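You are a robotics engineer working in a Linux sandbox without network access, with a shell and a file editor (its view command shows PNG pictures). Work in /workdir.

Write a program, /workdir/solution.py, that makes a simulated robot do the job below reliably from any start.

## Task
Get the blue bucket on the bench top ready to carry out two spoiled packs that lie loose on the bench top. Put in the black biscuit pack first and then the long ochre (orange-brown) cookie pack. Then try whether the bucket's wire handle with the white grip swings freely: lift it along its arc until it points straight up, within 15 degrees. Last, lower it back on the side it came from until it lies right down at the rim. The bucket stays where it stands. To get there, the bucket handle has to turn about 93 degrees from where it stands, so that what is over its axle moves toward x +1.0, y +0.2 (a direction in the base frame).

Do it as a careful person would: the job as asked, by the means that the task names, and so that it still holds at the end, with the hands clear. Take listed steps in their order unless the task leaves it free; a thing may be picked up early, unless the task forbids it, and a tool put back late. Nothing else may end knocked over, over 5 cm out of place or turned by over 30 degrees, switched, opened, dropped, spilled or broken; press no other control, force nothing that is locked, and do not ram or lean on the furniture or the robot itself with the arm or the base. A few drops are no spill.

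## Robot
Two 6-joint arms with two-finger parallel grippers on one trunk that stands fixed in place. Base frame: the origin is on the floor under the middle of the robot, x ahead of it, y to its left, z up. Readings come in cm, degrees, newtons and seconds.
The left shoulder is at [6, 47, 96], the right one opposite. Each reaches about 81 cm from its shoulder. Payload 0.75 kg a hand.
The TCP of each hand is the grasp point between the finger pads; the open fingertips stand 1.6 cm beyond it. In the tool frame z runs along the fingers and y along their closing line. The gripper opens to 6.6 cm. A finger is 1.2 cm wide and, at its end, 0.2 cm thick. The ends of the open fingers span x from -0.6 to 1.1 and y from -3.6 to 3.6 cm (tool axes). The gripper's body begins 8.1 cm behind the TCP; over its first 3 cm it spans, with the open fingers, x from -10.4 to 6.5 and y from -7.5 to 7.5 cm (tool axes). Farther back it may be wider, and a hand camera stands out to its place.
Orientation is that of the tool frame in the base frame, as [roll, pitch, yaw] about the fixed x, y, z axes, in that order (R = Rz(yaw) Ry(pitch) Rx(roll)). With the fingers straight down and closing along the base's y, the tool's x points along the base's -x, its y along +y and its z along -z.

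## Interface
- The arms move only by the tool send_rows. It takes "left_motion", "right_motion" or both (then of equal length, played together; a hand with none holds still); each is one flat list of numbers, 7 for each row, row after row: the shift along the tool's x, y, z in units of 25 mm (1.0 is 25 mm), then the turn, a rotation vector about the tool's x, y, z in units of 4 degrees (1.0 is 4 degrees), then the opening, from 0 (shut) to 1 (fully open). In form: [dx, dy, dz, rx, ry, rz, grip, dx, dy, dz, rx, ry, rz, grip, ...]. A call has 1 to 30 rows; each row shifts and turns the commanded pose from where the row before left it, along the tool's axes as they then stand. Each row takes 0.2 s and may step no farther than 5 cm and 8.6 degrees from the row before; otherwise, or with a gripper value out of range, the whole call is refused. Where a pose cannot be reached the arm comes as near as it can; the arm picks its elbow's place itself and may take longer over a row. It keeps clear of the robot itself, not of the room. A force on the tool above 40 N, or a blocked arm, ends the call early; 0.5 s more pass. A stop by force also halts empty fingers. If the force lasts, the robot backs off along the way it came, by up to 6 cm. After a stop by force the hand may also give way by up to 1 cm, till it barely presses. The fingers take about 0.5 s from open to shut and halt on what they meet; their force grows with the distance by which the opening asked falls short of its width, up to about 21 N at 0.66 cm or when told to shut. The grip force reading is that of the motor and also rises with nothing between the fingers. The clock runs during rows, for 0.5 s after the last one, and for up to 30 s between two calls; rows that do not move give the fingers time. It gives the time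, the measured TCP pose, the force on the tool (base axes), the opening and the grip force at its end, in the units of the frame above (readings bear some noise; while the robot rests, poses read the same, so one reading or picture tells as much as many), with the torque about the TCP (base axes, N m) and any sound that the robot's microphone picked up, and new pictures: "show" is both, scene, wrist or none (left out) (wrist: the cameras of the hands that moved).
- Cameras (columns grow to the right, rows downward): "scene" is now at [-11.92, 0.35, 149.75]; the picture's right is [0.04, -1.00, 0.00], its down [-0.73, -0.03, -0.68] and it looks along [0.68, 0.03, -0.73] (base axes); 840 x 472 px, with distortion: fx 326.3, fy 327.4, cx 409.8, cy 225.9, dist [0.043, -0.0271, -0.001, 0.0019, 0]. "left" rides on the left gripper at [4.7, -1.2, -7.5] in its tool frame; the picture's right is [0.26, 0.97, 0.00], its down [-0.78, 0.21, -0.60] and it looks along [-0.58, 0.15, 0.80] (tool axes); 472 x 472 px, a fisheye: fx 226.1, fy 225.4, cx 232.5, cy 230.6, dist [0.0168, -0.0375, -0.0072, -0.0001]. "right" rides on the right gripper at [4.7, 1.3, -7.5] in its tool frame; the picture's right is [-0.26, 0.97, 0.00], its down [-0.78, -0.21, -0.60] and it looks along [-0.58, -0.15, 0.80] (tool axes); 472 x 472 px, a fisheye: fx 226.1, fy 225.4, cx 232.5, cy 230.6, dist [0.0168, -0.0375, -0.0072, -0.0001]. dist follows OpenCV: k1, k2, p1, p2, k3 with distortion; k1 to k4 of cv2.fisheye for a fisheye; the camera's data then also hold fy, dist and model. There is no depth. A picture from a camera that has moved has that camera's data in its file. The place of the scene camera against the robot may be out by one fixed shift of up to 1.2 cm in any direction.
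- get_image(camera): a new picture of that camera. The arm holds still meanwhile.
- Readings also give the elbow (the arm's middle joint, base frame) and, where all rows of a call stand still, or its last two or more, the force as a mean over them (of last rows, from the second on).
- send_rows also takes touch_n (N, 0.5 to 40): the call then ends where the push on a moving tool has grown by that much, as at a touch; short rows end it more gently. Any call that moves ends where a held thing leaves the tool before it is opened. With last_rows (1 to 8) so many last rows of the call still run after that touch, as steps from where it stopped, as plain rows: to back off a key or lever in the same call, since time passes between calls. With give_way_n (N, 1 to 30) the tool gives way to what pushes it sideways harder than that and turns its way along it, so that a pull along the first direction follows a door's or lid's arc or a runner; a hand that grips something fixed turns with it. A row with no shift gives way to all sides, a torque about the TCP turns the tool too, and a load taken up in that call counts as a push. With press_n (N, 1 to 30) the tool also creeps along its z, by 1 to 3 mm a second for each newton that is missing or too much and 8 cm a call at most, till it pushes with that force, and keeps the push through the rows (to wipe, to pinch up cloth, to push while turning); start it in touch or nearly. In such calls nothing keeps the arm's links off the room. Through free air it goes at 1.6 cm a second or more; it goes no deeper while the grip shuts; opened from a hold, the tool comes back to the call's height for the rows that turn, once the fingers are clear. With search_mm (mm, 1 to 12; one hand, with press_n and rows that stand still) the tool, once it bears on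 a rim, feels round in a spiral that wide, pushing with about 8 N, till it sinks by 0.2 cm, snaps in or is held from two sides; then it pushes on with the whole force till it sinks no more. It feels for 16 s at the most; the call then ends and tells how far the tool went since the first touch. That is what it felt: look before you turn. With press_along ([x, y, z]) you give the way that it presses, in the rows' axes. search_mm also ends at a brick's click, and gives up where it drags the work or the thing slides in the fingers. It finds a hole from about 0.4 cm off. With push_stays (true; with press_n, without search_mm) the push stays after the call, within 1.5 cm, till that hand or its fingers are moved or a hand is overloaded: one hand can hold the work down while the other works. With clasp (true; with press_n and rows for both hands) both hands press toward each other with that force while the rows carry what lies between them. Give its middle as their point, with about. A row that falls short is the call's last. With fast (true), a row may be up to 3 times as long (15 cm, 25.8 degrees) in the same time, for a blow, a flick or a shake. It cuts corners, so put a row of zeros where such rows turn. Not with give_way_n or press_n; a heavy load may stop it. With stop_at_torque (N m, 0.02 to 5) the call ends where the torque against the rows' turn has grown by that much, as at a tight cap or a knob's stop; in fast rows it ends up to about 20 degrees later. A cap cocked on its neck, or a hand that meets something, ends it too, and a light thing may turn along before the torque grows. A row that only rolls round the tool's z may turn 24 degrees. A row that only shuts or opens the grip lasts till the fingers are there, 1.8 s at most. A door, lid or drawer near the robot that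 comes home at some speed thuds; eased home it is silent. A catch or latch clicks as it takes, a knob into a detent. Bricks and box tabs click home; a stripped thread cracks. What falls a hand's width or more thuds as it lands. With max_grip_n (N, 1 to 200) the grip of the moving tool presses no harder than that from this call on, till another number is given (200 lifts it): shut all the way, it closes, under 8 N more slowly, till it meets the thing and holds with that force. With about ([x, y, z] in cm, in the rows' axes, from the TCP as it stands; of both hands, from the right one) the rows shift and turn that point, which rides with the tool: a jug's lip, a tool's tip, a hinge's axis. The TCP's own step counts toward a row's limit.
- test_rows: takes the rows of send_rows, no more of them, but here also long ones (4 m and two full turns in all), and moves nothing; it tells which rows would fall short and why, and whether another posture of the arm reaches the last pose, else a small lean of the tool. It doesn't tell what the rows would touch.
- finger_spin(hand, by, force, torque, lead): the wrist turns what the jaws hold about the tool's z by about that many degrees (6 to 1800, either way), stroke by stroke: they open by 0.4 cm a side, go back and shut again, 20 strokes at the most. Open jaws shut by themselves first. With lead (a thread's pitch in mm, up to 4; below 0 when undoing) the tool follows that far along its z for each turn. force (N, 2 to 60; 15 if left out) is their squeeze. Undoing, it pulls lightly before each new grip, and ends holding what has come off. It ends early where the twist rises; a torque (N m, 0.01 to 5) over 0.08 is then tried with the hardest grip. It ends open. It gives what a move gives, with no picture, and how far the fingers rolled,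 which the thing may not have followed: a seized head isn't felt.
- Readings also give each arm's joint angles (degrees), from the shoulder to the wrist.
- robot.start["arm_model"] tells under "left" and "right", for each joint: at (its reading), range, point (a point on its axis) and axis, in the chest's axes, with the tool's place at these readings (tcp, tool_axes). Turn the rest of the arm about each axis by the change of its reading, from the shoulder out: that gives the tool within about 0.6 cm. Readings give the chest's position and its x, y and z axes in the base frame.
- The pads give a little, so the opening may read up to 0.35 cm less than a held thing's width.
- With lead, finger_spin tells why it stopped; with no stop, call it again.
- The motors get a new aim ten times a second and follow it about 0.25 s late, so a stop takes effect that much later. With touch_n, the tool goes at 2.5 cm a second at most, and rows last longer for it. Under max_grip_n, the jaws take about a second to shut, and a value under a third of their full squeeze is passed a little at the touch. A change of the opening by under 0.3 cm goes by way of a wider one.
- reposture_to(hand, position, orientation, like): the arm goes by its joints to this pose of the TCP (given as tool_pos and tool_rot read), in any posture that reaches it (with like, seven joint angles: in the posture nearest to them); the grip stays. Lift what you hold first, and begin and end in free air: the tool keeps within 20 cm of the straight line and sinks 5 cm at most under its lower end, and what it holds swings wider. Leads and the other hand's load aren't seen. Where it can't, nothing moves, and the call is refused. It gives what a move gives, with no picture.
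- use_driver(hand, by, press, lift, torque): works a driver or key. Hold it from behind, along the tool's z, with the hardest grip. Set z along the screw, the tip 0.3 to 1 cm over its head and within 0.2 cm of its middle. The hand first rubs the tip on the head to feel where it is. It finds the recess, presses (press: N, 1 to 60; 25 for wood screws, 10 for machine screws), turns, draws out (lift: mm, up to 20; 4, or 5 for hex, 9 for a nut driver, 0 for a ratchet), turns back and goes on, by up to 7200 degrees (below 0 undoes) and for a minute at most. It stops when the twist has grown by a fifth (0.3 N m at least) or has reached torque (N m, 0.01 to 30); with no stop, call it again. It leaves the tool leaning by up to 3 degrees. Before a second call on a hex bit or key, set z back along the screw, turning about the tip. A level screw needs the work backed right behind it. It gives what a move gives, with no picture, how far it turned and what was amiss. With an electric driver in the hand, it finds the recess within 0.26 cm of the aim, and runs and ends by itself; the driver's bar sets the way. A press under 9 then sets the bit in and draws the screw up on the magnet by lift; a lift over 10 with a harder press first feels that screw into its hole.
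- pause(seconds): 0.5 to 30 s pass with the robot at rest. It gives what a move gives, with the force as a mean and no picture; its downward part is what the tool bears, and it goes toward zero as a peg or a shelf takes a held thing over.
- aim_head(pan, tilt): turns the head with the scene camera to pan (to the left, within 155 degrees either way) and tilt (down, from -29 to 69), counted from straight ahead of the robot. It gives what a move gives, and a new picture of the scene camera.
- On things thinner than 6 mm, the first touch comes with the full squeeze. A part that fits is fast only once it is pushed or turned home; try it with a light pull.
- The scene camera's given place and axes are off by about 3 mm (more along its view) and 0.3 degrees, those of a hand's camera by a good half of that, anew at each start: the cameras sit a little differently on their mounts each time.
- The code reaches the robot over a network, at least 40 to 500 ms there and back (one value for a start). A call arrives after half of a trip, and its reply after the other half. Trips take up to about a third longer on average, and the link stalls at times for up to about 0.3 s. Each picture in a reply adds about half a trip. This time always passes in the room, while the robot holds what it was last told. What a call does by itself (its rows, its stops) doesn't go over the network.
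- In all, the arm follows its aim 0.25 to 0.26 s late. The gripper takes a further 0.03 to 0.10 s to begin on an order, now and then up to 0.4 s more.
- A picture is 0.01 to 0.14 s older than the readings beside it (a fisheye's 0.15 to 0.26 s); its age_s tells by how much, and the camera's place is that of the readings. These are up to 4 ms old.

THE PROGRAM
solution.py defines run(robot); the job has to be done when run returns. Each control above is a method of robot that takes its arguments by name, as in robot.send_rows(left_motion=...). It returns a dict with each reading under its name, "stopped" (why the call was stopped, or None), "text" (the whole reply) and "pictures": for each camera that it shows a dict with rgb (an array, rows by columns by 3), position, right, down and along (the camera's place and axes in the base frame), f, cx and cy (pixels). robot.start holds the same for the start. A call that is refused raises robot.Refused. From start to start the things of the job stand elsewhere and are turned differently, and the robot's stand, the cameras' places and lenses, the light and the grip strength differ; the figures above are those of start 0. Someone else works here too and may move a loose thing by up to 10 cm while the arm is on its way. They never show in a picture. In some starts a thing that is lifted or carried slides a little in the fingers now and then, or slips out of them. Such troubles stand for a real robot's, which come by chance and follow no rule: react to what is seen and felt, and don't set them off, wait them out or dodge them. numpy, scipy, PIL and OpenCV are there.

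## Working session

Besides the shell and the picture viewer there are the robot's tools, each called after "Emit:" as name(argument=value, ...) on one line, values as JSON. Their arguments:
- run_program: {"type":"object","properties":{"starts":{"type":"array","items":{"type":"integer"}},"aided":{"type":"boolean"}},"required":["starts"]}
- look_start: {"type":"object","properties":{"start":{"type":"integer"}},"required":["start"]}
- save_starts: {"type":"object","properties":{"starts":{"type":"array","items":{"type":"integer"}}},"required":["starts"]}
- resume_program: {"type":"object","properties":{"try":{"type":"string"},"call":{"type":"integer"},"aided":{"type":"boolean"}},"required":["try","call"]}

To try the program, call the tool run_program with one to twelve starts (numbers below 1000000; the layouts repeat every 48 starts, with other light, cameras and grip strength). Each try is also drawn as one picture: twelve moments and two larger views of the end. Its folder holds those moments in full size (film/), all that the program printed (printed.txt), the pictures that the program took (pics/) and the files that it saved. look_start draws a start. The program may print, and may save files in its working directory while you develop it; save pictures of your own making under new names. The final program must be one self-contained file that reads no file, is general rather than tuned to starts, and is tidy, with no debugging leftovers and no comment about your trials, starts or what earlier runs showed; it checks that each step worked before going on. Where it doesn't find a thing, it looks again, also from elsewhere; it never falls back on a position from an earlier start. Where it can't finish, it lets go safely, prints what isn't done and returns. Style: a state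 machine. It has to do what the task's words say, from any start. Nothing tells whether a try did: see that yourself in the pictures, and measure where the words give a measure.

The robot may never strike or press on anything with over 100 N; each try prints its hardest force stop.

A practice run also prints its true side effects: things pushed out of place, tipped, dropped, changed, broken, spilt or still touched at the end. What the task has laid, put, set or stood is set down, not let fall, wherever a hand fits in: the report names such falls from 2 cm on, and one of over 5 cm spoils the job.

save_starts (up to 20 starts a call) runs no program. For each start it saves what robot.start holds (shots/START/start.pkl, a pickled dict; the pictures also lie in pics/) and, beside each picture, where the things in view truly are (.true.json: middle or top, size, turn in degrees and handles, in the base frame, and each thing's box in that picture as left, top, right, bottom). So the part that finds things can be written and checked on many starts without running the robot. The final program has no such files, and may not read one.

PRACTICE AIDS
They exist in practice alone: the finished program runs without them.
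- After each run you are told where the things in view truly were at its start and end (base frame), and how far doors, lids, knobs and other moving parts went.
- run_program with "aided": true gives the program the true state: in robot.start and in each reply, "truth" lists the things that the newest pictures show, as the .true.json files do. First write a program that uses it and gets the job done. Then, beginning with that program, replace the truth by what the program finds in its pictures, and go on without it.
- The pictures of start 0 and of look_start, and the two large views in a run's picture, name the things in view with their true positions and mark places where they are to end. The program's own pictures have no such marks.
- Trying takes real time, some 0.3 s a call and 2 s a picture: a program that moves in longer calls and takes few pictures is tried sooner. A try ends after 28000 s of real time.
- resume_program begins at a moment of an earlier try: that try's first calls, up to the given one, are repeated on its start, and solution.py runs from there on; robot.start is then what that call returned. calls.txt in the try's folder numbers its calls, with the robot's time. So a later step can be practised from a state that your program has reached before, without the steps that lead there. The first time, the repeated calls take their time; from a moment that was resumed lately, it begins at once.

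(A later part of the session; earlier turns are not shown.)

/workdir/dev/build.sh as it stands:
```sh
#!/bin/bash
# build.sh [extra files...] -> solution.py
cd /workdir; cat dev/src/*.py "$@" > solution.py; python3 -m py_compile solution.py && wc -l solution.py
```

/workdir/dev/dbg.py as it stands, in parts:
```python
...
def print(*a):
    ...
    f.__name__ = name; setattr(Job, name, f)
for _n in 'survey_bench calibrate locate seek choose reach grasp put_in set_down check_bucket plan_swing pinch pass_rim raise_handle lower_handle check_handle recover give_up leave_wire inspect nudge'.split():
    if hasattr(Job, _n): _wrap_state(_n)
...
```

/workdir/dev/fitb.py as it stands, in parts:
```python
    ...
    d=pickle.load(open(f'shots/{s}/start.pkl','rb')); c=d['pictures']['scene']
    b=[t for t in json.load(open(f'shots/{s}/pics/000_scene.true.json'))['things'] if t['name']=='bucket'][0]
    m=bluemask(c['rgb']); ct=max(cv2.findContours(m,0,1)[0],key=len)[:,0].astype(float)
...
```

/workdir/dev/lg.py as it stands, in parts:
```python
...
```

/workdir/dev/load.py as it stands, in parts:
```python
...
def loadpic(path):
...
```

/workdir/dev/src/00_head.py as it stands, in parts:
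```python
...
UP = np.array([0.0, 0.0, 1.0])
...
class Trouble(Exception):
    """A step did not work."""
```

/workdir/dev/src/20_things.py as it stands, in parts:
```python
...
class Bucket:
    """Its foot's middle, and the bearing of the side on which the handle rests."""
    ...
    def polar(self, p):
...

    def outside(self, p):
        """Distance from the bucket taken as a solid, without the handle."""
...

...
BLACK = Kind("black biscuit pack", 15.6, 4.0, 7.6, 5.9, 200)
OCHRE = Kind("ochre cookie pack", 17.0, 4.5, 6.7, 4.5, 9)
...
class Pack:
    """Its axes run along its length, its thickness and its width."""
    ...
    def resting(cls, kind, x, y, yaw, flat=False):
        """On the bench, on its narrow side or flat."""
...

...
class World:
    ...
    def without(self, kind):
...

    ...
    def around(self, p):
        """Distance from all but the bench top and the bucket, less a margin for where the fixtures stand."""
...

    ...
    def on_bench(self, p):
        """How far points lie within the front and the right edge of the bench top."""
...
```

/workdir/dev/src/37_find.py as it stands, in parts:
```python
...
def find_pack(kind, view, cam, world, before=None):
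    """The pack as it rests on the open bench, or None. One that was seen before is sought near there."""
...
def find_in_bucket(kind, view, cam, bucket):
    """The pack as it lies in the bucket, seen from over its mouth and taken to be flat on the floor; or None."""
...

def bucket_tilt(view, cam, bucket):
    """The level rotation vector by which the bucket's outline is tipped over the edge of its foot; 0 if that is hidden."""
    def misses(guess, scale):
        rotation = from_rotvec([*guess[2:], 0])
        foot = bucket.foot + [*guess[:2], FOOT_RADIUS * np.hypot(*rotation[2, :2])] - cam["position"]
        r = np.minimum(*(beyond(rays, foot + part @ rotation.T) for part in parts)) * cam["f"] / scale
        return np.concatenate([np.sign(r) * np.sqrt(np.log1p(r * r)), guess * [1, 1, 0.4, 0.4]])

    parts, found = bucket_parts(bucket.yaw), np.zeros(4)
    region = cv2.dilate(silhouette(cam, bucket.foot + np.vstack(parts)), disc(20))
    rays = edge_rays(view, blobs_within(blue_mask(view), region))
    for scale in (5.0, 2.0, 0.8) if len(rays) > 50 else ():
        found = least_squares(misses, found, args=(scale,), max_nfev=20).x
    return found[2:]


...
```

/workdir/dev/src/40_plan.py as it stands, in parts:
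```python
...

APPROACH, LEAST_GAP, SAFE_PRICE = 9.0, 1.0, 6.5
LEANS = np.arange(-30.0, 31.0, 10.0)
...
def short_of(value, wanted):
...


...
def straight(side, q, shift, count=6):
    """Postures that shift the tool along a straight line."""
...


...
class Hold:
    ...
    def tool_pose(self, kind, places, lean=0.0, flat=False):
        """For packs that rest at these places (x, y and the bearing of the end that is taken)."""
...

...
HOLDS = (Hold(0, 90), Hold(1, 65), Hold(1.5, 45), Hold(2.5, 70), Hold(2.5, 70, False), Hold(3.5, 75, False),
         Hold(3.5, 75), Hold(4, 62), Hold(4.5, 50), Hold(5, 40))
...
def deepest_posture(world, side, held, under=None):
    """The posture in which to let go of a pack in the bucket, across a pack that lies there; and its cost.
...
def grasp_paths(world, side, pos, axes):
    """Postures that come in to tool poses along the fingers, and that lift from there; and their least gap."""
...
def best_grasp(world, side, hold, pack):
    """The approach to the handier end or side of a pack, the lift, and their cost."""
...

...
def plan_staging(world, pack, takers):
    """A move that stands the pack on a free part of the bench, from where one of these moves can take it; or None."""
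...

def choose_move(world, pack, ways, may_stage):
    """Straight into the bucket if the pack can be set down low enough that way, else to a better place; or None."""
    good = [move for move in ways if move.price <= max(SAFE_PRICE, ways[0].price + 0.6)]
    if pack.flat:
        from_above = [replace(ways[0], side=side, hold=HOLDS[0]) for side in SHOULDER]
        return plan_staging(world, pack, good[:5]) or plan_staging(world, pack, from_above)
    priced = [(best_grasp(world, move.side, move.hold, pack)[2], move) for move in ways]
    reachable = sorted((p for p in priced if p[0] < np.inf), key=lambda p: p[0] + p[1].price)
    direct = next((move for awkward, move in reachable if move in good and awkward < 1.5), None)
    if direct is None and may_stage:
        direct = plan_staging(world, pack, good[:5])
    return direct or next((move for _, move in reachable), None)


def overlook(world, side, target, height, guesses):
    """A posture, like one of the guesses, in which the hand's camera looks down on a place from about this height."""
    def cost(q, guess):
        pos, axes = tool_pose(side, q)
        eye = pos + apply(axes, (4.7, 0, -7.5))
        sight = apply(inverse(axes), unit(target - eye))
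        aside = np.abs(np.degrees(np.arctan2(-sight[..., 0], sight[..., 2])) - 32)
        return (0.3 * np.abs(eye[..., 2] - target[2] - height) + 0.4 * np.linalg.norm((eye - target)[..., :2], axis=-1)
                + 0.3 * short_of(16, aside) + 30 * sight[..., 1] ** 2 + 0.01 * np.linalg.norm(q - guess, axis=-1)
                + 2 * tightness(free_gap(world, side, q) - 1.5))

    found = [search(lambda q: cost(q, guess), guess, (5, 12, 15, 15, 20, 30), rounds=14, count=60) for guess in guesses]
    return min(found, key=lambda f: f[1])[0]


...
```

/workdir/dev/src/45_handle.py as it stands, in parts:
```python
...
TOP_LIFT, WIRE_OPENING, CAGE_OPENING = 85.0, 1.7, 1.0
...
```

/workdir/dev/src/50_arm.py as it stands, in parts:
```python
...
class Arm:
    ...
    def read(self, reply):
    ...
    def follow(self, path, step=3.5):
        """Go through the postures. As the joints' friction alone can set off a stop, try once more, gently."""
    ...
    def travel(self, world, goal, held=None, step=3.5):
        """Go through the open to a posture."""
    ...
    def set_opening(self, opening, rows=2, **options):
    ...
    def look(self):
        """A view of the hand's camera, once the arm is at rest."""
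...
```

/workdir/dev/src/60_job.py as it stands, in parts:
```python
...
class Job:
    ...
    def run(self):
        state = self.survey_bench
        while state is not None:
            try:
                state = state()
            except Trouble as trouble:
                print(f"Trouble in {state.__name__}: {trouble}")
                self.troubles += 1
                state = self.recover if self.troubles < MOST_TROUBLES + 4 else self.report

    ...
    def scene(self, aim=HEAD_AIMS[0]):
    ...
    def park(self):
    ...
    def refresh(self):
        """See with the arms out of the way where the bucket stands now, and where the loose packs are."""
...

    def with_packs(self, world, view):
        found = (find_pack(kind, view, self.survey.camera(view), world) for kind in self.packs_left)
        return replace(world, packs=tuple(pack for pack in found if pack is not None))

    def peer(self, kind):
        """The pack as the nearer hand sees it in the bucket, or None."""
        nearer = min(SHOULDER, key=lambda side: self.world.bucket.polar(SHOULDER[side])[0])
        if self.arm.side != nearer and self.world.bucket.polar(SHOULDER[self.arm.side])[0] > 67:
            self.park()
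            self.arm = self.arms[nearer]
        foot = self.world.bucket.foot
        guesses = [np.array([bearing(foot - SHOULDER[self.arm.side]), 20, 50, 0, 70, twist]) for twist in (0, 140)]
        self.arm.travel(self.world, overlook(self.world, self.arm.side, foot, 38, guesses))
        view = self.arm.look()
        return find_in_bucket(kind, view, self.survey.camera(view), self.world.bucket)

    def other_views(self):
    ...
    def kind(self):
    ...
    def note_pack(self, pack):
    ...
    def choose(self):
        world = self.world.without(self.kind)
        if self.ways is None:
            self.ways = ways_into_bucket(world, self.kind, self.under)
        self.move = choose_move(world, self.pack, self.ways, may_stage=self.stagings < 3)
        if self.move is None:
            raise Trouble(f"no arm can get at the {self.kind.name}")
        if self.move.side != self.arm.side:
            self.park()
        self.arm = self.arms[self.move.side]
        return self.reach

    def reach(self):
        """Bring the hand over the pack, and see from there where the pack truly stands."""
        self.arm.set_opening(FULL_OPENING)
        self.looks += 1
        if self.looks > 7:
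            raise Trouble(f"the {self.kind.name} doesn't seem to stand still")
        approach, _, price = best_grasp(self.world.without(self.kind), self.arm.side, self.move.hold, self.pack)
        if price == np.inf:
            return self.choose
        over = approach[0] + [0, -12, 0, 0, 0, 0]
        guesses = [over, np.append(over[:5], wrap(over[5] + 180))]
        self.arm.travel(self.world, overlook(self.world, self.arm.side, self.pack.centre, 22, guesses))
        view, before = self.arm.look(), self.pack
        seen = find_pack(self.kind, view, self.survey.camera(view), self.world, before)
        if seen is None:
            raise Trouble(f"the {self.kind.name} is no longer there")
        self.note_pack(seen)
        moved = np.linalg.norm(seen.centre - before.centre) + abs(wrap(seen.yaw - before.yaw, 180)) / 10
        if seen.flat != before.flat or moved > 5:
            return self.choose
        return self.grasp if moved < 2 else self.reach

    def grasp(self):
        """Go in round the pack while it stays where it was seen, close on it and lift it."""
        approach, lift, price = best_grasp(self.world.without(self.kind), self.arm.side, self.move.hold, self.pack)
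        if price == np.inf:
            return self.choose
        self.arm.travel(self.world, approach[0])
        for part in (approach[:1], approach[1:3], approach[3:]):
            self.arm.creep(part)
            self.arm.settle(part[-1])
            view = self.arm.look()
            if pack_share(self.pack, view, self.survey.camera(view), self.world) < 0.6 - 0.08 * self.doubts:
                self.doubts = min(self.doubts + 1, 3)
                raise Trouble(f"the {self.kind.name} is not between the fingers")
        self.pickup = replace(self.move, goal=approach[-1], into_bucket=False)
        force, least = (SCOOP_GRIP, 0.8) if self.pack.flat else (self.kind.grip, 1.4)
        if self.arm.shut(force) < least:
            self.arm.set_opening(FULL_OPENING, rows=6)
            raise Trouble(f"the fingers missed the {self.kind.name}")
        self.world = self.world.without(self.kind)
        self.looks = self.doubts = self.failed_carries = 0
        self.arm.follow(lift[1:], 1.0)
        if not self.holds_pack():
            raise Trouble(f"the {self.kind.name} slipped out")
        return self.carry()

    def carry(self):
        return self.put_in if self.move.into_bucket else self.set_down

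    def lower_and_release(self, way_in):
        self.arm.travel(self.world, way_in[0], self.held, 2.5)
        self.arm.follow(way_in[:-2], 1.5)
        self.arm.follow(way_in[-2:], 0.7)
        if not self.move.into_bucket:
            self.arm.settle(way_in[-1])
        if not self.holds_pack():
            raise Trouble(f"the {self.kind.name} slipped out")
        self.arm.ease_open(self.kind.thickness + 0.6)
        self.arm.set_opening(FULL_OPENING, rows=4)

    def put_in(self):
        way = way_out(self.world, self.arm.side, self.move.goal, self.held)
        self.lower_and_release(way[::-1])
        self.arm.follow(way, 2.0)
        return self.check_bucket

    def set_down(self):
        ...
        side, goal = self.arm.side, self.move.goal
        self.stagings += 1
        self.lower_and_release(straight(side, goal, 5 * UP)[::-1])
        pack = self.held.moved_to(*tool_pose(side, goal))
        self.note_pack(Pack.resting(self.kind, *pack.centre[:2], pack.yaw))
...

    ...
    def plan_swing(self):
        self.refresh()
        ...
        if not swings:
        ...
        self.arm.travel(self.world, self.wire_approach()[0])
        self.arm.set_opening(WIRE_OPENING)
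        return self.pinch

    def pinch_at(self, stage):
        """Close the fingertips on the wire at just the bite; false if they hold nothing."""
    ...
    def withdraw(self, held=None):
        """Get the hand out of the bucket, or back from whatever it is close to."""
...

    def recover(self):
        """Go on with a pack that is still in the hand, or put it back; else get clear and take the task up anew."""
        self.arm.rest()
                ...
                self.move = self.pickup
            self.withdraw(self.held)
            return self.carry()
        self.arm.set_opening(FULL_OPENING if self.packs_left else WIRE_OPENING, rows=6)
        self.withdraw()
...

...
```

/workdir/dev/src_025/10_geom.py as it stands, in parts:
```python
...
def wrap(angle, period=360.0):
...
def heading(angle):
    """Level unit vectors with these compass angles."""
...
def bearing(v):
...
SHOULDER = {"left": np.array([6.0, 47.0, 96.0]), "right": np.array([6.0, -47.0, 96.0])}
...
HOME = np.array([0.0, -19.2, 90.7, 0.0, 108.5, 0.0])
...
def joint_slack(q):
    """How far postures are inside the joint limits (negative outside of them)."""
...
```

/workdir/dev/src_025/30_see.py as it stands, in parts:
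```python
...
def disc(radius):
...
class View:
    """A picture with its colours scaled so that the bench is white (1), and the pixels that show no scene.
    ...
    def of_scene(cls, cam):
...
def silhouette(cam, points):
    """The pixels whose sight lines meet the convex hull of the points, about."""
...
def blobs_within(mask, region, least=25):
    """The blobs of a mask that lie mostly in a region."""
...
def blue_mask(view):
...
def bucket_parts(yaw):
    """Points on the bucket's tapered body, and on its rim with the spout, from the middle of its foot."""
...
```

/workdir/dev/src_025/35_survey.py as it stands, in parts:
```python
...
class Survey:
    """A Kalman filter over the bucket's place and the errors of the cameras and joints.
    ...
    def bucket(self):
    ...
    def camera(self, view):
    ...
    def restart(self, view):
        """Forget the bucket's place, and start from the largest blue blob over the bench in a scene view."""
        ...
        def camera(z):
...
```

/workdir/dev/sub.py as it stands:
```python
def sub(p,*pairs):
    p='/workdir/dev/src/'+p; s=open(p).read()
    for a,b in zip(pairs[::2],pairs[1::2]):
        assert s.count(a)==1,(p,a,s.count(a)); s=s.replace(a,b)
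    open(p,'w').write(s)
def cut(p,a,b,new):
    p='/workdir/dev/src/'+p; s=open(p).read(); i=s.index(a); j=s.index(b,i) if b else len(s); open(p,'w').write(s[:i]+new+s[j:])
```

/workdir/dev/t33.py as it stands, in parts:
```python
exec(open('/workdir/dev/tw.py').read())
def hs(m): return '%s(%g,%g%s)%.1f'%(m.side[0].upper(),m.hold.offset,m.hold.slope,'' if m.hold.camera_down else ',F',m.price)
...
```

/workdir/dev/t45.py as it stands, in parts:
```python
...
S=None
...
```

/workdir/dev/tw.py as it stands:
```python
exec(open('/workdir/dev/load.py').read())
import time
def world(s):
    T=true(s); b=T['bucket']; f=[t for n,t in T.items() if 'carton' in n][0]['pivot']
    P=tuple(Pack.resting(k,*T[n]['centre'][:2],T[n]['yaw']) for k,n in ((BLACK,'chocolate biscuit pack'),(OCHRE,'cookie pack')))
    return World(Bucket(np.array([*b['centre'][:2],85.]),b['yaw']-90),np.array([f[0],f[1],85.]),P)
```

```bash
cd /workdir && python3 - <<'EOF'
exec(open('/workdir/dev/sub.py').read())
sub('40_plan.py','APPROACH, LEAST_GAP, SAFE_PRICE = 9.0, 1.0, 6.5','APPROACH, LEAST_GAP, SAFE_PRICE = 9.0, 0.3, 6.5')
cut('40_plan.py','def choose_move','def overlook','''def choose_move(world, pack, ways, may_stage):
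    """Straight into the bucket if the pack can be set down low enough that way, else to a better place; or None."""
    safe = max(SAFE_PRICE, ways[0].price + 0.6)
    good = [move for move in ways if move.price <= safe]
    if pack.flat:
        from_above = [replace(ways[0], side=side, hold=HOLDS[0]) for side in SHOULDER]
        return plan_staging(world, pack, good[:5]) or plan_staging(world, pack, from_above)
    priced = [(best_grasp(world, move.side, move.hold, pack)[2], move) for move in ways]
    options = [(awkward + move.price, move) for awkward, move in priced if move in good and awkward < 1.5]
    if not options:
        options = [(awkward + move.price + 3 * short_of(safe, move.price), move) for awkward, move in priced]
        staging = plan_staging(world, pack, good[:5]) if may_stage else None
        if staging is not None:
            options.append((staging.price + 1.5, staging))
    price, move = min(options, key=lambda option: option[0])
    return move if price < np.inf else None


''')
sub('37_find.py','def bucket_tilt(','''def bucket_has_moved(view, cam, bucket):
    """Whether much blue shows next to where the bucket should be. An arm in front of it does not matter."""
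    outline = silhouette(cam, bucket.foot + np.vstack(bucket_parts(bucket.yaw)))
    blue = blobs_within(blue_mask(view), cv2.dilate(outline, disc(45)), least=500)
    return (blue & (cv2.dilate(outline, disc(4)) == 0)).sum() > 0.03 * outline.sum()


def bucket_tilt(''')
sub('60_job.py','            except Trouble as trouble:','            except (Trouble, ValueError, cv2.error) as trouble:',
'''        foot = self.world.bucket.foot
        guesses = [np.array([bearing(foot - SHOULDER[self.arm.side]), 20, 50, 0, 70, twist]) for twist in (0, 140)]
        self.arm.travel(self.world, overlook(self.world, self.arm.side, foot, 38, guesses))
        view = self.arm.look()
        return find_in_bucket(kind, view, self.survey.camera(view), self.world.bucket)
''','''        view = self.look_down(self.world.bucket.foot, 38)
        return find_in_bucket(kind, view, self.survey.camera(view), self.world.bucket)
''',
'''    def peer(self, kind):
        """The pack as the nearer hand sees it in the bucket, or None."""
        nearer = min(SHOULDER, key=lambda side: self.world.bucket.polar(SHOULDER[side])[0])
        if self.arm.side != nearer and self.world.bucket.polar(SHOULDER[self.arm.side])[0] > 67:
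            self.park()
            self.arm = self.arms[nearer]
''','''    def look_down(self, place, height):
        """A hand's view of a place from above. The other arm takes over if the place is far."""
        distance = {side: np.linalg.norm((place - shoulder)[:2]) for side, shoulder in SHOULDER.items()}
        nearer = min(distance, key=distance.get)
        if self.arm.side != nearer and distance[self.arm.side] > 67:
            self.park()
            self.arm = self.arms[nearer]
        guesses = [np.array([bearing(place - SHOULDER[self.arm.side]), 20, 50, 0, 70, twist]) for twist in (0, 140)]
        self.arm.travel(self.world, overlook(self.world, self.arm.side, place, height, guesses))
        return self.arm.look()

    def peer(self, kind):
        """The pack as a hand sees it in the bucket, or None."""
''',
'''        if self.move is None:
            raise Trouble(f"no arm can get at the {self.kind.name}")
''','''        if self.move is None and self.looks == 0:
            return self.inspect
        if self.move is None:
            raise Trouble(f"no arm can get at the {self.kind.name}")
''',
'''    def reach(self):
''','''    def follow_pack(self, view):
        """Take the pack's place from a close view."""
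        seen = find_pack(self.kind, view, self.survey.camera(view), self.world, self.pack)
        if seen is None:
            raise Trouble(f"the {self.kind.name} is no longer there")
        self.note_pack(seen)

    def inspect(self):
        """No arm seems able to take the pack, so see from close by how it truly stands."""
        self.looks += 1
        self.follow_pack(self.look_down(self.pack.centre, 28))
        return self.choose

    def reach(self):
''',
'''        view, before = self.arm.look(), self.pack
        seen = find_pack(self.kind, view, self.survey.camera(view), self.world, before)
        if seen is None:
            raise Trouble(f"the {self.kind.name} is no longer there")
        self.note_pack(seen)
        moved = np.linalg.norm(seen.centre - before.centre) + abs(wrap(seen.yaw - before.yaw, 180)) / 10
        if seen.flat != before.flat or moved > 5:
''','''        before = self.pack
        self.follow_pack(self.arm.look())
        moved = np.linalg.norm(self.pack.centre - before.centre) + abs(wrap(self.pack.yaw - before.yaw, 180)) / 10
        if self.pack.flat != before.flat or moved > 5:
''',
'''        self.arm.travel(self.world, way_in[0], self.held, 2.5)
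        self.arm.follow(way_in[:-2], 1.5)
''','''        self.arm.follow(way_in[:-2], 1.5)
''',
'''        self.lower_and_release(way[::-1])
''','''        self.arm.travel(self.world, way[-1], self.held, 2.5)
        if self.failed_carries == 0:
            self.check_bucket_stands()
        self.lower_and_release(way[::-1])
''',
'''        self.stagings += 1
        self.lower_and_release(straight(side, goal, 5 * UP)[::-1])
''','''        way = straight(side, goal, 5 * UP)
        self.stagings += 1
        self.arm.travel(self.world, way[-1], self.held, 2.5)
        self.lower_and_release(way[::-1])
''',
'''    def with_packs(self, world, view):
''','''    def check_bucket_stands(self):
        view = self.scene()
        if bucket_has_moved(view, self.survey.camera(view), self.world.bucket):
            raise Trouble("the bucket is no longer where it stood")

    def with_packs(self, world, view):
''',
'''        self.arm.set_opening(WIRE_OPENING)
        return self.pinch
''','''        self.arm.set_opening(WIRE_OPENING)
        self.check_bucket_stands()
        return self.pinch
''',
'''            self.withdraw(self.held)
            return self.carry()
''','''            self.withdraw(self.held)
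            return self.aim_anew if self.move.into_bucket else self.set_down
''',
'''    def recover(self):
''','''    def aim_anew(self):
        """See again where the bucket stands, and how the pack in the hand can go in."""
        self.arm.travel(self.world, HOME, self.held, 2.5)
        self.refresh()
        self.world = self.world.without(self.kind)
        self.move = replace(self.move, goal=deepest_posture(self.world, self.arm.side, self.held, self.under)[0])
        return self.put_in

    def recover(self):
''',
'''        return self.carry()

    def carry(self):
        return self.put_in if self.move.into_bucket else self.set_down
''','''        return self.put_in if self.move.into_bucket else self.set_down
''')
EOF
sed -i 's/leave_wire inspect nudge/leave_wire inspect aim_anew/' dev/dbg.py
dev/build.sh; cat > dev/t53.py <<'EOF'
exec(open('/workdir/dev/tw.py').read())
# bucket_has_moved: share of stray blue at rest and for assumed shifts, all saved starts
def share(view,cam,bucket):
    outline = silhouette(cam, bucket.foot + np.vstack(bucket_parts(bucket.yaw)))
    blue = blobs_within(blue_mask(view), cv2.dilate(outline, disc(45)), least=500)
    return (blue & (cv2.dilate(outline, disc(4)) == 0)).sum()/outline.sum()
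R=[]
for s in range(36):
    v=View.of_scene(loadpic(f'shots/{s}/pics/000_scene')); S=Survey(); S.restart(v); c=S.camera(v); b=S.bucket
    R.append([share(v,c,replace(b,foot=b.foot+d)) for d in ([0,0,0],[1,0,0],[0,1,0],[3,0,0],[-3,0,0],[0,3,0],[10,0,0],[-10,0,0],[0,10,0],[7,-7,0])])
R=np.array(R); print(R.max(0).round(3)); print(R.min(0).round(3))
EOF
OMP_NUM_THREADS=1 python3 dev/t53.py; OMP_NUM_THREADS=1 python3 dev/t33.py 0 4 8 | cut -c1-300
```

```text
1870 solution.py
[0.   0.   0.01 0.05 0.03 0.1  0.32 0.17 0.45 0.42]
[0.   0.   0.   0.02 0.01 0.05 0.21 0.11 0.32 0.27]
0 D 55/67 |best L(3.5,75)3.8 L(5,40)5.3 g3.8 lean-20 COM6.0 |best L(4,62)3.7 L(4,62)3.7 g0.1 lean0 COM6.3 x65 33s
4 D 73/65 |best R(5,40)6.0 R(3.5,75,F)6.3 g2.8 lean-20 COM7.0 |best R(5,40)6.2 R(5,40)6.2 g0.8 lean-10 COM8.0 x60 47s
8 D 65/71 |best L(5,40)6.1 R(0,90)6.4 g0.1 lean0 -> [ 35. -23.] -60 L(5,40)6.1 g0.1 lean0 COM6.6 |best L(5,40)6.3 L(5,40)6.3 g0.3 lean0 COM8.1 x64 45s
```

```bash
cd /workdir
dev/build.sh dev/dbg.py
```

```text
1923 solution.py
```

Emit:
run_program(starts=[48,52,54,55,57,62], aided=true)

```text
start 48: the program ran to its end; ended at 402 s after 167 calls; force stops 0; side effects: none; picture: runs/035_start48/film.png
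truly, at the start (base frame, cm): chocolate biscuit pack middle [39.6, -21.8, 88.7], turned 150.0 degrees; bucket middle [44.2, 7.9, 98.2], turned -81.0 degrees; cookie pack middle [47.7, 33.9, 88.3], turned -48.0 degrees; bucket handle middle [31.1, 5.8, 108.8], turned to 93.0 degrees (shut 93.0, open -93.0); stock carton left flap middle [63.8, -37.0, 108.6], turned to 52.3 degrees (shut -90.0, open 60.0)
truly, at the end (base frame, cm): chocolate biscuit pack middle [48.6, 10.2, 89.1]; bucket middle [44.2, 7.9, 98.2], turned -81.0 degrees; cookie pack middle [43.3, 6.8, 92.6]; bucket handle middle [31.1, 5.8, 108.8], turned to 93.0 degrees (shut 93.0, open -93.0); stock carton left flap middle [63.8, -37.0, 108.6], turned to 52.3 degrees (shut -90.0, open 60.0)
truly, parts that move: bucket handle turns from 93 (shut) to -93 (open) degrees: 93 at the start, 5 to 93 on the way, 93 at the end; stock carton left flap turns from -90 (shut) to 60 (open) degrees: 52.3 at the start, 52.3 to 52.3 on the way, 52.3 at the end; clear key slides from 0 (shut) to 3 (open) mm: -0 at the start, -0 to -0 on the way, -0 at the end; print key slides from 0 (shut) to 3 (open) mm: -0 at the start, -0 to -0 on the way, -0 at the end; station power switch turns from -12 (shut) to 12 (open) degrees: 12 at the start, 12 to 12 on the way, 12 at the end
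The black biscuit pack is in the bucket.
The ochre cookie pack is in the bucket.
The handle swings up freely.
The handle lies at the rim again. All is done.

start 52: the program ran to its end; ended at 438 s after 187 calls; force stops 0; side effects: none; picture: runs/035_start52/film.png
truly, at the start (base frame, cm): chocolate biscuit pack middle [50.2, -28.8, 88.7], turned 130.0 degrees; bucket middle [56.0, -5.8, 98.2], turned -179.0 degrees; cookie pack middle [36.8, 22.3, 88.3], turned 88.0 degrees; bucket handle middle [55.7, 7.5, 108.8], turned to 93.0 degrees (shut 93.0, open -93.0); stock carton left flap middle [53.8, -42.0, 108.6], turned to 52.3 degrees (shut -90.0, open 60.0); clear key middle [64.0, 44.5, 93.3], slid to -0.0 (shut 0.0, open 0.3); print key middle [64.0, 49.5, 93.3], slid to -0.0 (shut 0.0, open 0.3)
truly, at the end (base frame, cm): chocolate biscuit pack middle [56.4, -6.1, 89.3]; bucket middle [56.0, -5.8, 98.2], turned -177.0 degrees; bucket handle middle [55.3, 7.4, 108.8], turned to 93.0 degrees (shut 93.0, open -93.0); stock carton left flap middle [53.8, -42.0, 108.6], turned to 52.3 degrees (shut -90.0, open 60.0); clear key middle [64.0, 44.5, 93.3], slid to -0.0 (shut 0.0, open 0.3); print key middle [64.0, 49.5, 93.3], slid to -0.0 (shut 0.0, open 0.3)
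truly, parts that move: bucket handle turns from 93 (shut) to -93 (open) degrees: 93 at the start, 4 to 93 on the way, 93 at the end; stock carton left flap turns from -90 (shut) to 60 (open) degrees: 52.3 at the start, 52.3 to 52.3 on the way, 52.3 at the end; clear key slides from 0 (shut) to 3 (open) mm: -0 at the start, -0 to -0 on the way, -0 at the end; print key slides from 0 (shut) to 3 (open) mm: -0 at the start, -0 to -0 on the way, -0 at the end; stock carton back flap turns from -90 (shut) to 60 (open) degrees: 38.2 at the start, 38.2 to 38.2 on the way, 38.2 at the end; stock carton front flap turns from -90 (shut) to 60 (open) degrees: 55.4 at the start, 55.4 to 55.4 on the way, 55.4 at the end; station power switch turns from -12 (shut) to 12 (open) degrees: 12 at the start, 12 to 12 on the way, 12 at the end
The black biscuit pack is in the bucket.
The ochre cookie pack is in the bucket.
The handle swings up freely.
The handle lies at the rim again. All is done.

start 54: the program ran to its end; ended at 452 s after 194 calls; force stops 0; side effects: none; picture: runs/035_start54/film.png
truly, at the start (base frame, cm): chocolate biscuit pack middle [36.1, -33.8, 88.7], turned 168.0 degrees; bucket middle [48.5, 0.9, 98.2], turned 159.0 degrees; cookie pack middle [36.6, 43.0, 88.3], turned 169.0 degrees; bucket handle middle [53.3, 13.3, 108.8], turned to 93.0 degrees (shut 93.0, open -93.0); stock carton left flap middle [58.8, -37.0, 108.6], turned to 52.3 degrees (shut -90.0, open 60.0)
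truly, at the end (base frame, cm): bucket middle [48.2, 1.2, 98.2], turned 159.0 degrees; cookie pack middle [47.1, 3.1, 91.9]; bucket handle middle [52.9, 13.6, 108.8], turned to 93.0 degrees (shut 93.0, open -93.0); stock carton left flap middle [58.8, -37.0, 108.6], turned to 52.3 degrees (shut -90.0, open 60.0); clear key middle [69.0, 49.5, 93.3], slid to -0.0 (shut 0.0, open 0.3); print key middle [69.0, 54.5, 93.3], slid to -0.0 (shut 0.0, open 0.3)
truly, parts that move: bucket handle turns from 93 (shut) to -93 (open) degrees: 93 at the start, 4.5 to 93 on the way, 93 at the end; stock carton left flap turns from -90 (shut) to 60 (open) degrees: 52.3 at the start, 52.3 to 52.3 on the way, 52.3 at the end; clear key slides from 0 (shut) to 3 (open) mm: -0 at the start, -0 to -0 on the way, -0 at the end; print key slides from 0 (shut) to 3 (open) mm: -0 at the start, -0 to -0 on the way, -0 at the end; stock carton back flap turns from -90 (shut) to 60 (open) degrees: 38.2 at the start, 38.2 to 38.2 on the way, 38.2 at the end; station power switch turns from -12 (shut) to 12 (open) degrees: 12 at the start, 12 to 12 on the way, 12 at the end; label roll lid turns from 0 (shut) to 93 (open) degrees: -0 at the start, -0 to -0 on the way, -0 at the end
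The black biscuit pack is in the bucket.
The ochre cookie pack is in the bucket.
The handle swings up freely.
The handle lies at the rim again. All is done.

start 55: the program ran to its end; ended at 428 s after 208 calls; force stops 0; side effects: chocolate biscuit pack was let fall 2 cm into its place; picture: runs/035_start55/film.png
truly, at the start (base frame, cm): chocolate biscuit pack middle [34.5, -29.9, 88.7], turned -177.0 degrees; bucket middle [49.4, -2.4, 98.2], turned 162.0 degrees; cookie pack middle [33.2, 27.0, 88.3], turned 35.0 degrees; bucket handle middle [53.4, 10.3, 108.8], turned to 93.0 degrees (shut 93.0, open -93.0); stock carton left flap middle [53.8, -42.0, 108.6], turned to 52.3 degrees (shut -90.0, open 60.0); print key middle [64.0, 49.5, 93.3], slid to -0.0 (shut 0.0, open 0.3); clear key middle [64.0, 44.5, 93.3], slid to -0.0 (shut 0.0, open 0.3)
truly, at the end (base frame, cm): bucket middle [49.4, -2.0, 98.2], turned 162.0 degrees; cookie pack middle [47.4, -0.7, 95.5]; bucket handle middle [53.4, 10.6, 108.8], turned to 93.0 degrees (shut 93.0, open -93.0); stock carton left flap middle [53.8, -42.0, 108.6], turned to 52.3 degrees (shut -90.0, open 60.0); clear key middle [64.0, 44.5, 93.3], slid to -0.0 (shut 0.0, open 0.3); print key middle [64.0, 49.5, 93.3], slid to -0.0 (shut 0.0, open 0.3)
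truly, parts that move: bucket handle turns from 93 (shut) to -93 (open) degrees: 93 at the start, 4 to 93 on the way, 93 at the end; stock carton left flap turns from -90 (shut) to 60 (open) degrees: 52.3 at the start, 52.3 to 52.3 on the way, 52.3 at the end; print key slides from 0 (shut) to 3 (open) mm: -0 at the start, -0 to -0 on the way, -0 at the end; clear key slides from 0 (shut) to 3 (open) mm: -0 at the start, -0 to -0 on the way, -0 at the end; stock carton back flap turns from -90 (shut) to 60 (open) degrees: 38.2 at the start, 38.2 to 38.2 on the way, 38.2 at the end; station power switch turns from -12 (shut) to 12 (open) degrees: 12 at the start, 12 to 12 on the way, 12 at the end; spray bottle trigger turns from 0 (shut) to 20 (open) degrees: -0 at the start, -0 to -0 on the way, -0 at the end
The black biscuit pack is in the bucket.
The ochre cookie pack is in the bucket.
The handle swings up freely.
The handle lies at the rim again. All is done.

start 57: the program ran to its end; ended at 494 s after 231 calls; force stops 0; side effects: none; picture: runs/035_start57/film.png
truly, at the start (base frame, cm): chocolate biscuit pack middle [37.4, -34.0, 88.7], turned 74.0 degrees; bucket middle [51.9, -5.7, 98.2], turned 167.0 degrees; cookie pack middle [33.1, 28.3, 88.3], turned -106.0 degrees; bucket handle middle [54.8, 7.2, 108.8], turned to 93.0 degrees (shut 93.0, open -93.0); stock carton left flap middle [53.8, -42.0, 108.6], turned to 52.3 degrees (shut -90.0, open 60.0); clear key middle [64.0, 44.5, 93.3], slid to -0.0 (shut 0.0, open 0.3); print key middle [64.0, 49.5, 93.3], slid to -0.0 (shut 0.0, open 0.3)
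truly, at the end (base frame, cm): bucket middle [52.6, -6.4, 98.2], turned 166.0 degrees; cookie pack middle [52.7, -7.2, 94.9]; bucket handle middle [55.8, 6.4, 108.8], turned to 93.0 degrees (shut 93.0, open -93.0); stock carton left flap middle [53.8, -42.0, 108.6], turned to 52.3 degrees (shut -90.0, open 60.0); clear key middle [64.0, 44.5, 93.3], slid to -0.0 (shut 0.0, open 0.3); print key middle [64.0, 49.5, 93.3], slid to -0.0 (shut 0.0, open 0.3)
truly, parts that move: bucket handle turns from 93 (shut) to -93 (open) degrees: 93 at the start, 5.4 to 93 on the way, 93 at the end; stock carton left flap turns from -90 (shut) to 60 (open) degrees: 52.3 at the start, 52.3 to 52.3 on the way, 52.3 at the end; clear key slides from 0 (shut) to 3 (open) mm: -0 at the start, -0 to -0 on the way, -0 at the end; print key slides from 0 (shut) to 3 (open) mm: -0 at the start, -0 to -0 on the way, -0 at the end; station power switch turns from -12 (shut) to 12 (open) degrees: 12 at the start, 12 to 12 on the way, 12 at the end; label roll lid turns from 0 (shut) to 93 (open) degrees: -0 at the start, -0 to -0 on the way, -0 at the end; spray bottle trigger turns from 0 (shut) to 20 (open) degrees: -0 at the start, -0 to -0 on the way, -0 at the end; stock carton back flap turns from -90 (shut) to 60 (open) degrees: 38.2 at the start, 38.2 to 38.2 on the way, 38.2 at the end
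Trouble in grasp: the black biscuit pack is not between the fingers
The black biscuit pack is in the bucket.
The ochre cookie pack is in the bucket.
The handle swings up freely.
The handle lies at the rim again. All is done.

start 62: the program ran to its end; ended at 985 s after 138 calls; force stops 0; side effects: none; picture: runs/035_start62/film.png
truly, at the start (base frame, cm): chocolate biscuit pack middle [40.8, -27.3, 88.7], turned -60.0 degrees; bucket middle [37.8, -1.5, 98.2], turned 84.0 degrees; cookie pack middle [40.3, 35.0, 88.3], turned 132.0 degrees; stock carton left flap middle [53.8, -37.0, 108.6], turned to 52.3 degrees (shut -90.0, open 60.0); clear key middle [64.0, 49.5, 93.3], slid to -0.0 (shut 0.0, open 0.3); print key middle [64.0, 54.5, 93.3], slid to -0.0 (shut 0.0, open 0.3); checked cloth middle [58.5, 29.4, 86.9], its own corners [[55.6, 28.6, 85.1], [61.9, 22.8, 85.3], [52.6, 27.1, 85.2], [56.0, 42.9, 85.5]], 17% lying open
truly, at the end (base frame, cm): chocolate biscuit pack middle [49.8, -23.2, 88.7], turned -62.0 degrees; bucket middle [37.8, -1.5, 98.2], turned 84.0 degrees; cookie pack middle [40.3, 35.0, 88.3], turned 132.0 degrees; bucket handle middle [51.0, -2.8, 108.8], turned to 93.0 degrees (shut 93.0, open -93.0); stock carton left flap middle [53.8, -37.0, 108.6], turned to 52.3 degrees (shut -90.0, open 60.0); clear key middle [64.0, 49.5, 93.3], slid to -0.0 (shut 0.0, open 0.3); print key middle [64.0, 54.5, 93.3], slid to -0.0 (shut 0.0, open 0.3); checked cloth middle [58.5, 29.4, 86.9], its own corners [[55.6, 28.6, 85.1], [61.9, 22.8, 85.3], [52.6, 27.1, 85.2], [56.0, 42.9, 85.5]], 17% lying open
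truly, parts that move: stock carton left flap turns from -90 (shut) to 60 (open) degrees: 52.3 at the start, 52.3 to 52.3 on the way, 52.3 at the end; clear key slides from 0 (shut) to 3 (open) mm: -0 at the start, -0 to -0 on the way, -0 at the end; print key slides from 0 (shut) to 3 (open) mm: -0 at the start, -0 to -0 on the way, -0 at the end; bucket handle turns from 93 (shut) to -93 (open) degrees: 93 at the start, 93 to 93 on the way, 93 at the end; stock carton back flap turns from -90 (shut) to 60 (open) degrees: 38.2 at the start, 38.2 to 38.2 on the way, 38.2 at the end; stock carton front flap turns from -90 (shut) to 60 (open) degrees: 55.4 at the start, 55.4 to 55.4 on the way, 55.4 at the end
Trouble in grasp: the black biscuit pack is not between the fingers
Trouble in choose: no arm can get at the black biscuit pack
Trouble in choose: no arm can get at the black biscuit pack
Trouble in choose: no arm can get at the black biscuit pack
Trouble in choose: no arm can get at the black biscuit pack
Trouble in choose: no arm can get at the black biscuit pack
Trouble in choose: no arm can get at the black biscuit pack
Trouble in choose: no arm can get at the black biscuit pack
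Trouble in choose: no arm can get at the black biscuit pack
Trouble in choose: no arm can get at the black biscuit pack
Trouble in choose: no arm can get at the black biscuit pack
Trouble in choose: no arm can get at the black biscuit pack
Not done: the black biscuit pack is not in the bucket; the ochre cookie pack is not in the bucket; the handle
```

```bash
cd /workdir; python3 dev/lg.py 035_start62 -a | head -8 | cut -c1-330; ls runs/035_start62/pics | grep png | tr '\n' ' ' | cut -c1-700; python3 - <<'EOF'
from PIL import Image
import glob
f=sorted(glob.glob('/workdir/runs/035_start62/pics/*_scene.png'))[-1]; g=sorted(glob.glob('/workdir/runs/035_start62/pics/*_right.png'))[-1]
W=Image.new('RGB',(840+472,472)); W.paste(Image.open(f),(0,0)); W.paste(Image.open(g),(840,0)); W.save('/workdir/dev/z.png')
EOF
```

```text
== 035_start62
survey_bench t0 cpu2 r [30. -47. 115.8] w 6.59 | calibrate t34 cpu2 l [31.1 46.7 115.5] w 6.59 ([-1.4, -0.1, -0. , 1.1, -2.3, -2.7, 0.1, 0.1], Bucket(foot=[37.55, -1.89, 85. ], yaw=353.0)) | 
calibrate t68 cpu4 r [31.1 -47. 115.4] w 6.59 ([0.8, 0.3, 0. , -1.6, -1.9, -2.4, 0. , -0.1], Bucket(foot=[38.13, -1.58, 85. ], yaw=353.0)) | locate t68 cpu1 r [31.1 -47. 115.4] w 6.59 ([41.63, -27.32], 123, False_) | 
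choose t68 cpu15 r [31.1 -47. 115.4] w 6.59 ('right', Hold(offset=0, slope=90, camera_down=True), 4.2, True) | seen ([41.06, -26.59], 119, False_) | reach t96 cpu1 r [40.5 -28.2 101.9] w 6.59 ([41.06, -26.59], 119, False_) | 
share 0.87 | share 0.00 | grasp t113 cpu1 r [40.4 -27. 95.3] w 6.59 | 
>> Trouble in grasp: the black biscuit pack is not between the fingers | recover t119 cpu0 r [39.3 -27.8 101.9] w 6.59 | locate t123 cpu3 r [30.3 -47. 115.6] w 6.59 ([51.88, -22.04], 93, False_) | 
choose t123 cpu44 r [30.3 -47. 115.6] w 6.59 ('right', Hold(offset=0, slope=90, camera_down=True), 4.2, True) | seen ([50.62, -22.39], 117, False_) | reach t163 cpu2 r [43.4 -26.2 101.9] w 6.59 ([50.62, -22.39], 117, False_) | 
reach t165 cpu0 r [43.4 -26.2 101.8] w 6.59 ([50.62, -22.39], 117, False_) | 
000_left.png 000_right.png 000_scene.png 001_scene.png 005_left.png 011_left.png 014_left.png 018_left.png 024_right.png 028_right.png 034_right.png 038_right.png 041_scene.png 047_right.png 054_right.png 058_right.png 065_scene.png 070_right.png 077_scene.png 082_right.png 088_scene.png 093_right.png 098_scene.png 102_right.png 107_scene.png 112_right.png 117_scene.png 121_right.png 126_scene.png 131_right.png 136_scene.png 141_right.png 148_scene.png 152_right.png 158_scene.png 162_right.png 168_scene.png 171_right.png 
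```

View /workdir/dev/z.png

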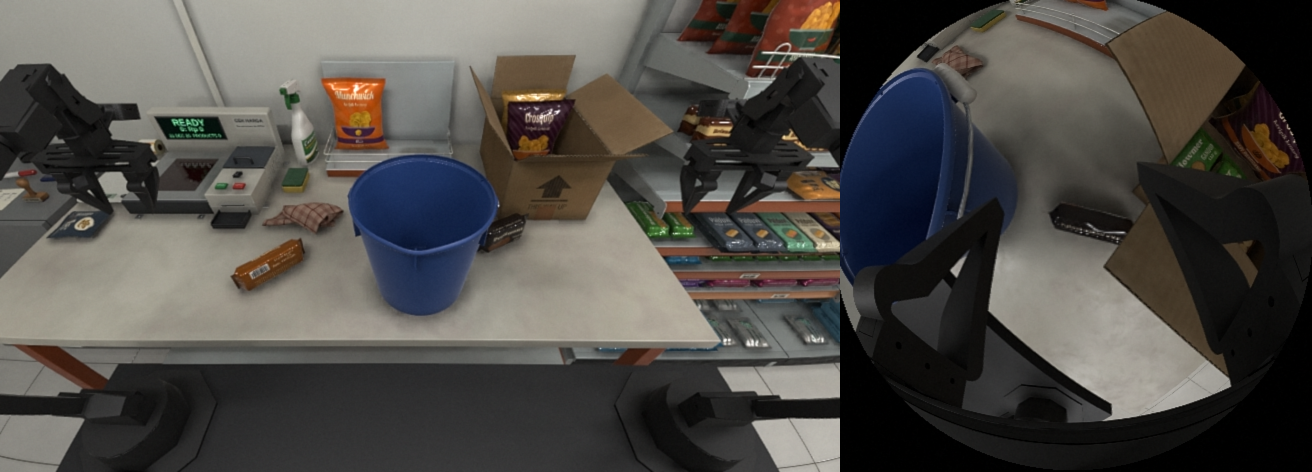

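```bash
cd /workdir && python3 dev/lg.py 035_start62 -a | sed -n 9,13p | cut -c1-330; cat > dev/t54.py <<'EOF'
exec(open('/workdir/dev/tw.py').read())
import pickle
L=pickle.load(open('runs/035_start62/dbg.pkl','rb')); v=L['views'][-1]; print(v['carton'],v['bucket'])
W=replace(world(14),carton=v['carton'],bucket=Bucket(*v['bucket'])).without(BLACK); print(world(14).carton)
p=Pack.resting(BLACK,50.6,-22.4,117)
for h in HOLDS:
  for end in (0,180):
    pl=np.repeat(np.array([[[50.6,-22.4,117+end]]]),7,1)
    ap,li,gap=grasp_paths(W,'right',*h.tool_pose(BLACK,pl,LEANS)); print(h.offset,h.slope,h.camera_down,end,gap[0].round(1),'slack',joint_slack(np.concatenate([ap,li],-2)).min(-1)[0].round())
EOF
OMP_NUM_THREADS=1 python3 dev/t54.py
```

```text
choose t165 cpu60 r [43.4 -26.2 101.8] w 6.59 | 
>> Trouble in choose: no arm can get at the black biscuit pack | recover t198 cpu0 r [43.3 -26.2 101.5] w 6.59 | locate t205 cpu2 r [30.2 -47. 115.5] w 6.59 ([51.89, -21.95], 93, False_) | 
choose t205 cpu32 r [30.2 -47. 115.5] w 6.59 ('right', Hold(offset=0, slope=90, camera_down=True), 4.2, True) | seen ([50.56, -22.41], 118, False_) | reach t243 cpu1 r [41.5 -25.2 102.7] w 6.59 ([50.56, -22.41], 118, False_) | 
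reach t245 cpu0 r [41.4 -25.2 102.7] w 6.59 ([50.56, -22.41], 118, False_) | 
choose t245 cpu70 r [41.4 -25.2 102.7] w 6.59 | 
[ 58.6 -38.   85. ] (array([38.02, -1.63, 85.  ]), np.float64(352.0))
[ 58.7 -37.   85. ]
0 90 True 0 [-0.3 -1.2 -1.2 -1.3 -9.  -9.  -9. ] slack [ 19.  34.  39.  28. -99. -99. -99.]
0 90 True 180 [-9.  -9.  -9.  -1.3 -1.3 -0.7 -0.4] slack [-99. -99. -99.  28.  39.  34.  19.]
1 65 True 0 [-2.1 -2.7 -2.7 -2.7 -9.  -9.  -9. ] slack [ 29.  40.  35.  22. -99. -99. -99.]
1 65 True 180 [-9.  -9.  -9.  -2.9 -1.8 -1.3 -1.3] slack [-99. -99.  -3.  25.  36.  41.  32.]
1.5 45 True 0 [-6.6 -7.4 -7.7 -7.2 -9.  -9.  -9. ] slack [ 17.  30.  26.  14. -99. -99. -99.]
1.5 45 True 180 [-9.  -9.  -6.8 -6.  -4.5 -3.  -1.3] slack [-99. -99.   2.  19.  29.  31.  17.]
2.5 70 True 0 [-2.3 -3.  -3.  -3.1 -9.  -9.  -9. ] slack [ 32.  40.  35.  22. -99. -99. -99.]
2.5 70 True 180 [-9.  -9.  -9.  -3.2 -1.9 -1.3 -1.3] slack [-99. -99. -99.  25.  37.  41.  29.]
2.5 70 False 0 [-6.1 -6.4 -6.4 -6.4 -9.  -9.  -9. ] slack [ 32.  40.  35.  22. -99. -99. -99.]
2.5 70 False 180 [-9.  -9.  -9.  -2.9 -1.7 -1.3 -1.3] slack [-99. -99. -99.  25.  37.  41.  29.]
3.5 75 False 0 [-5.4 -6.3 -6.3 -6.4 -9.  -9.  -9. ] slack [ 29.  41.  36.  23. -99. -99. -99.]
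3.5 75 False 180 [-9.  -9.  -9.  -2.9 -1.8 -1.3 -1.3] slack [-99. -99. -99.  26.  37.  39.  26.]
3.5 75 True 0 [-1.8 -2.7 -2.8 -2.8 -9.  -9.  -9. ] slack [ 29.  41.  36.  23. -99. -99. -99.]
3.5 75 True 180 [-9.  -9.  -9.  -3.2 -2.  -1.3 -1.2] slack [-99. -99. -99.  26.  37.  39.  26.]
4 62 True 0 [-5.6 -6.3 -6.3 -6.3 -9.  -9.  -9. ] slack [ 24.  37.  32.  18. -99. -99. -99.]
4 62 True 180 [-9.  -9.  -9.  -5.  -3.5 -1.9 -1.3] slack [-99. -99. -99.  22.  34.  39.  26.]
4.5 50 True 0 [-8.7 -8.9 -8.9 -8.9 -9.  -9.  -9. ] slack [ 18.  31.  25.  11. -99. -99. -99.]
4.5 50 True 180 [-9.  -9.  -9.  -6.3 -5.  -3.4 -2. ] slack [-99. -99. -99.  17.  29.  32.  19.]
5 40 True 0 [-10.5 -10.4 -10.5 -10.4  -9.   -9.   -9. ] slack [ 16.  26.  17.   2. -99. -99. -99.]
5 40 True 180 [-9.  -9.  -9.  -7.6 -6.4 -5.1 -3.6] slack [-99. -99. -99.  12.  22.  28.  15.]
```

```bash
cd /workdir && cat > dev/t55.py <<'EOF'
exec(open('/workdir/dev/tw.py').read())
import pickle
rng=np.random.default_rng(0); cases=[]; n=0
for s in range(36):
    W0=world(s)
    for kind in (BLACK,OCHRE):
        W=W0.without(BLACK) if kind is OCHRE else W0
        p0=[p for p in W.packs if p.kind is kind][0]; Wo=W.without(kind)
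        for a in np.arange(0,360,30):
            p=Pack.resting(kind,*(p0.centre+rng.uniform(7,10)*heading(a+rng.uniform(0,30)))[:2],p0.yaw)
            o=p.outline(); cl=min(Wo.around(o).min()+1,Wo.bucket.outside(o).min())
            if cl<0.3 or Wo.on_bench(o).min()<0: continue
            n+=1
            side='right' if kind is BLACK else 'left'
            pr=min(best_grasp(Wo,side,h,p)[2] for h in HOLDS)
            if pr>4: pr=min(pr,min(best_grasp(Wo,'left' if kind is BLACK else 'right',h,p)[2] for h in HOLDS))
            if pr>4: cases.append((s,kind.name[0],*p.centre[:2],p.yaw,cl,pr)); print(s,kind.name[0],p.centre[:2].round(),int(p.yaw),'cl %.1f'%cl,'%.1f'%pr,end=' | ',flush=True)
print('\n',n,len(cases),sum(c[-1]==np.inf for c in cases)); pickle.dump(cases,open('dev/tight.pkl','wb'))
EOF
time OMP_NUM_THREADS=1 timeout 570 python3 dev/t55.py; python3 dev/lg.py 035_start57 | head -4 | cut -c1-260
```

```text
1 o [52. 25.] -83 cl 1.8 4.5 | 4 b [ 51. -22.] 130 cl 1.6 inf | 4 b [ 47. -19.] 130 cl 2.7 inf | 10 b [ 63. -30.] -114 cl 0.9 inf | 14 b [ 44. -19.] -59 cl 0.4 4.5 | 18 b [56. -9.] -50 cl 2.0 inf | 18 b [49. -5.] -50 cl 0.8 inf | 19 b [ 53. -14.] 12 cl 3.0 inf | 19 b [ 50. -12.] 12 cl 0.7 inf | 23 b [42. -8.] 168 cl 2.0 6.6 | 24 b [ 56. -28.] 81 cl 5.1 4.9 | 24 b [ 56. -35.] 81 cl 4.9 4.0 | 24 b [ 57. -33.] 81 cl 4.3 6.7 | 25 b [ 56. -24.] 129 cl 2.2 inf | 26 b [ 58. -13.] -3 cl 3.1 inf | 26 b [ 54. -14.] -3 cl 3.8 5.3 | 27 b [ 36. -10.] -168 cl 0.7 inf | 30 o [54. 41.] -92 cl 0.6 8.8 | 30 o [54. 34.] -92 cl 0.7 8.8 | 
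 693 19 10
== 035_start57

choose (right, (4.5,50,T), 5.3, T) | seen ([37.76, -33.2 ], 74, F) | share 0.00 | 
>> Trouble in grasp: the black biscuit pack is not between the fingers | 
real	1m29.899s
user	1m29.764s
sys	0m0.100s
```

```bash
cd /workdir && python3 dev/lg.py 035_start57 | sed -n 5,6p | cut -c1-200; cat > dev/t56.py <<'EOF'
exec(open('/workdir/dev/tw.py').read())
W=world(14).without(BLACK)
print('     ',np.arange(-32,-17,2))
for x in range(44,55,2):
    print(x,[ '%4.1f'%min(best_grasp(W,'right',h,Pack.resting(BLACK,x,y,118))[2] for h in HOLDS) for y in range(-32,-17,2)])
EOF
OMP_NUM_THREADS=1 python3 dev/t56.py
```

```text
choose (right, (4.5,50,T), 5.3, T) | seen ([45.59, -37.61], 74, F) | share 0.75 | share 0.74 | share 0.83 | shut 2.11 32.0 | rel err [-0.19 -0.1 -0.24] w 2.09 planned COM [52.69 -4.75 91.18] | 
TRUE held right (chocol, ([52.1, -5.5, 91.8], 98.3)) (bucket, ([51.9, -5.7, 98.2], 167.0)) (cookie, ([33.1, 28.3, 88.3], -106.0)) | 
      [-32 -30 -28 -26 -24 -22 -20 -18]
44 [' 0.5', ' 0.8', ' 0.8', ' 0.8', ' 0.8', ' 1.7', ' 2.8', ' 4.1']
46 [' 1.3', ' 1.3', ' 1.8', ' 1.8', ' 1.8', ' 1.7', ' 3.0', ' 6.8']
48 [' 2.1', ' 2.1', ' 2.4', ' 2.9', ' 2.9', ' 2.5', ' 3.0', ' inf']
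50 [' 3.4', ' 3.5', ' 3.5', ' 5.5', ' inf', ' inf', ' 5.0', ' inf']
52 [' 6.0', ' 6.0', ' 8.6', ' 8.3', ' inf', ' inf', ' inf', ' inf']
54 [' inf', '12.1', ' inf', ' inf', ' inf', ' inf', ' inf', ' inf']
```

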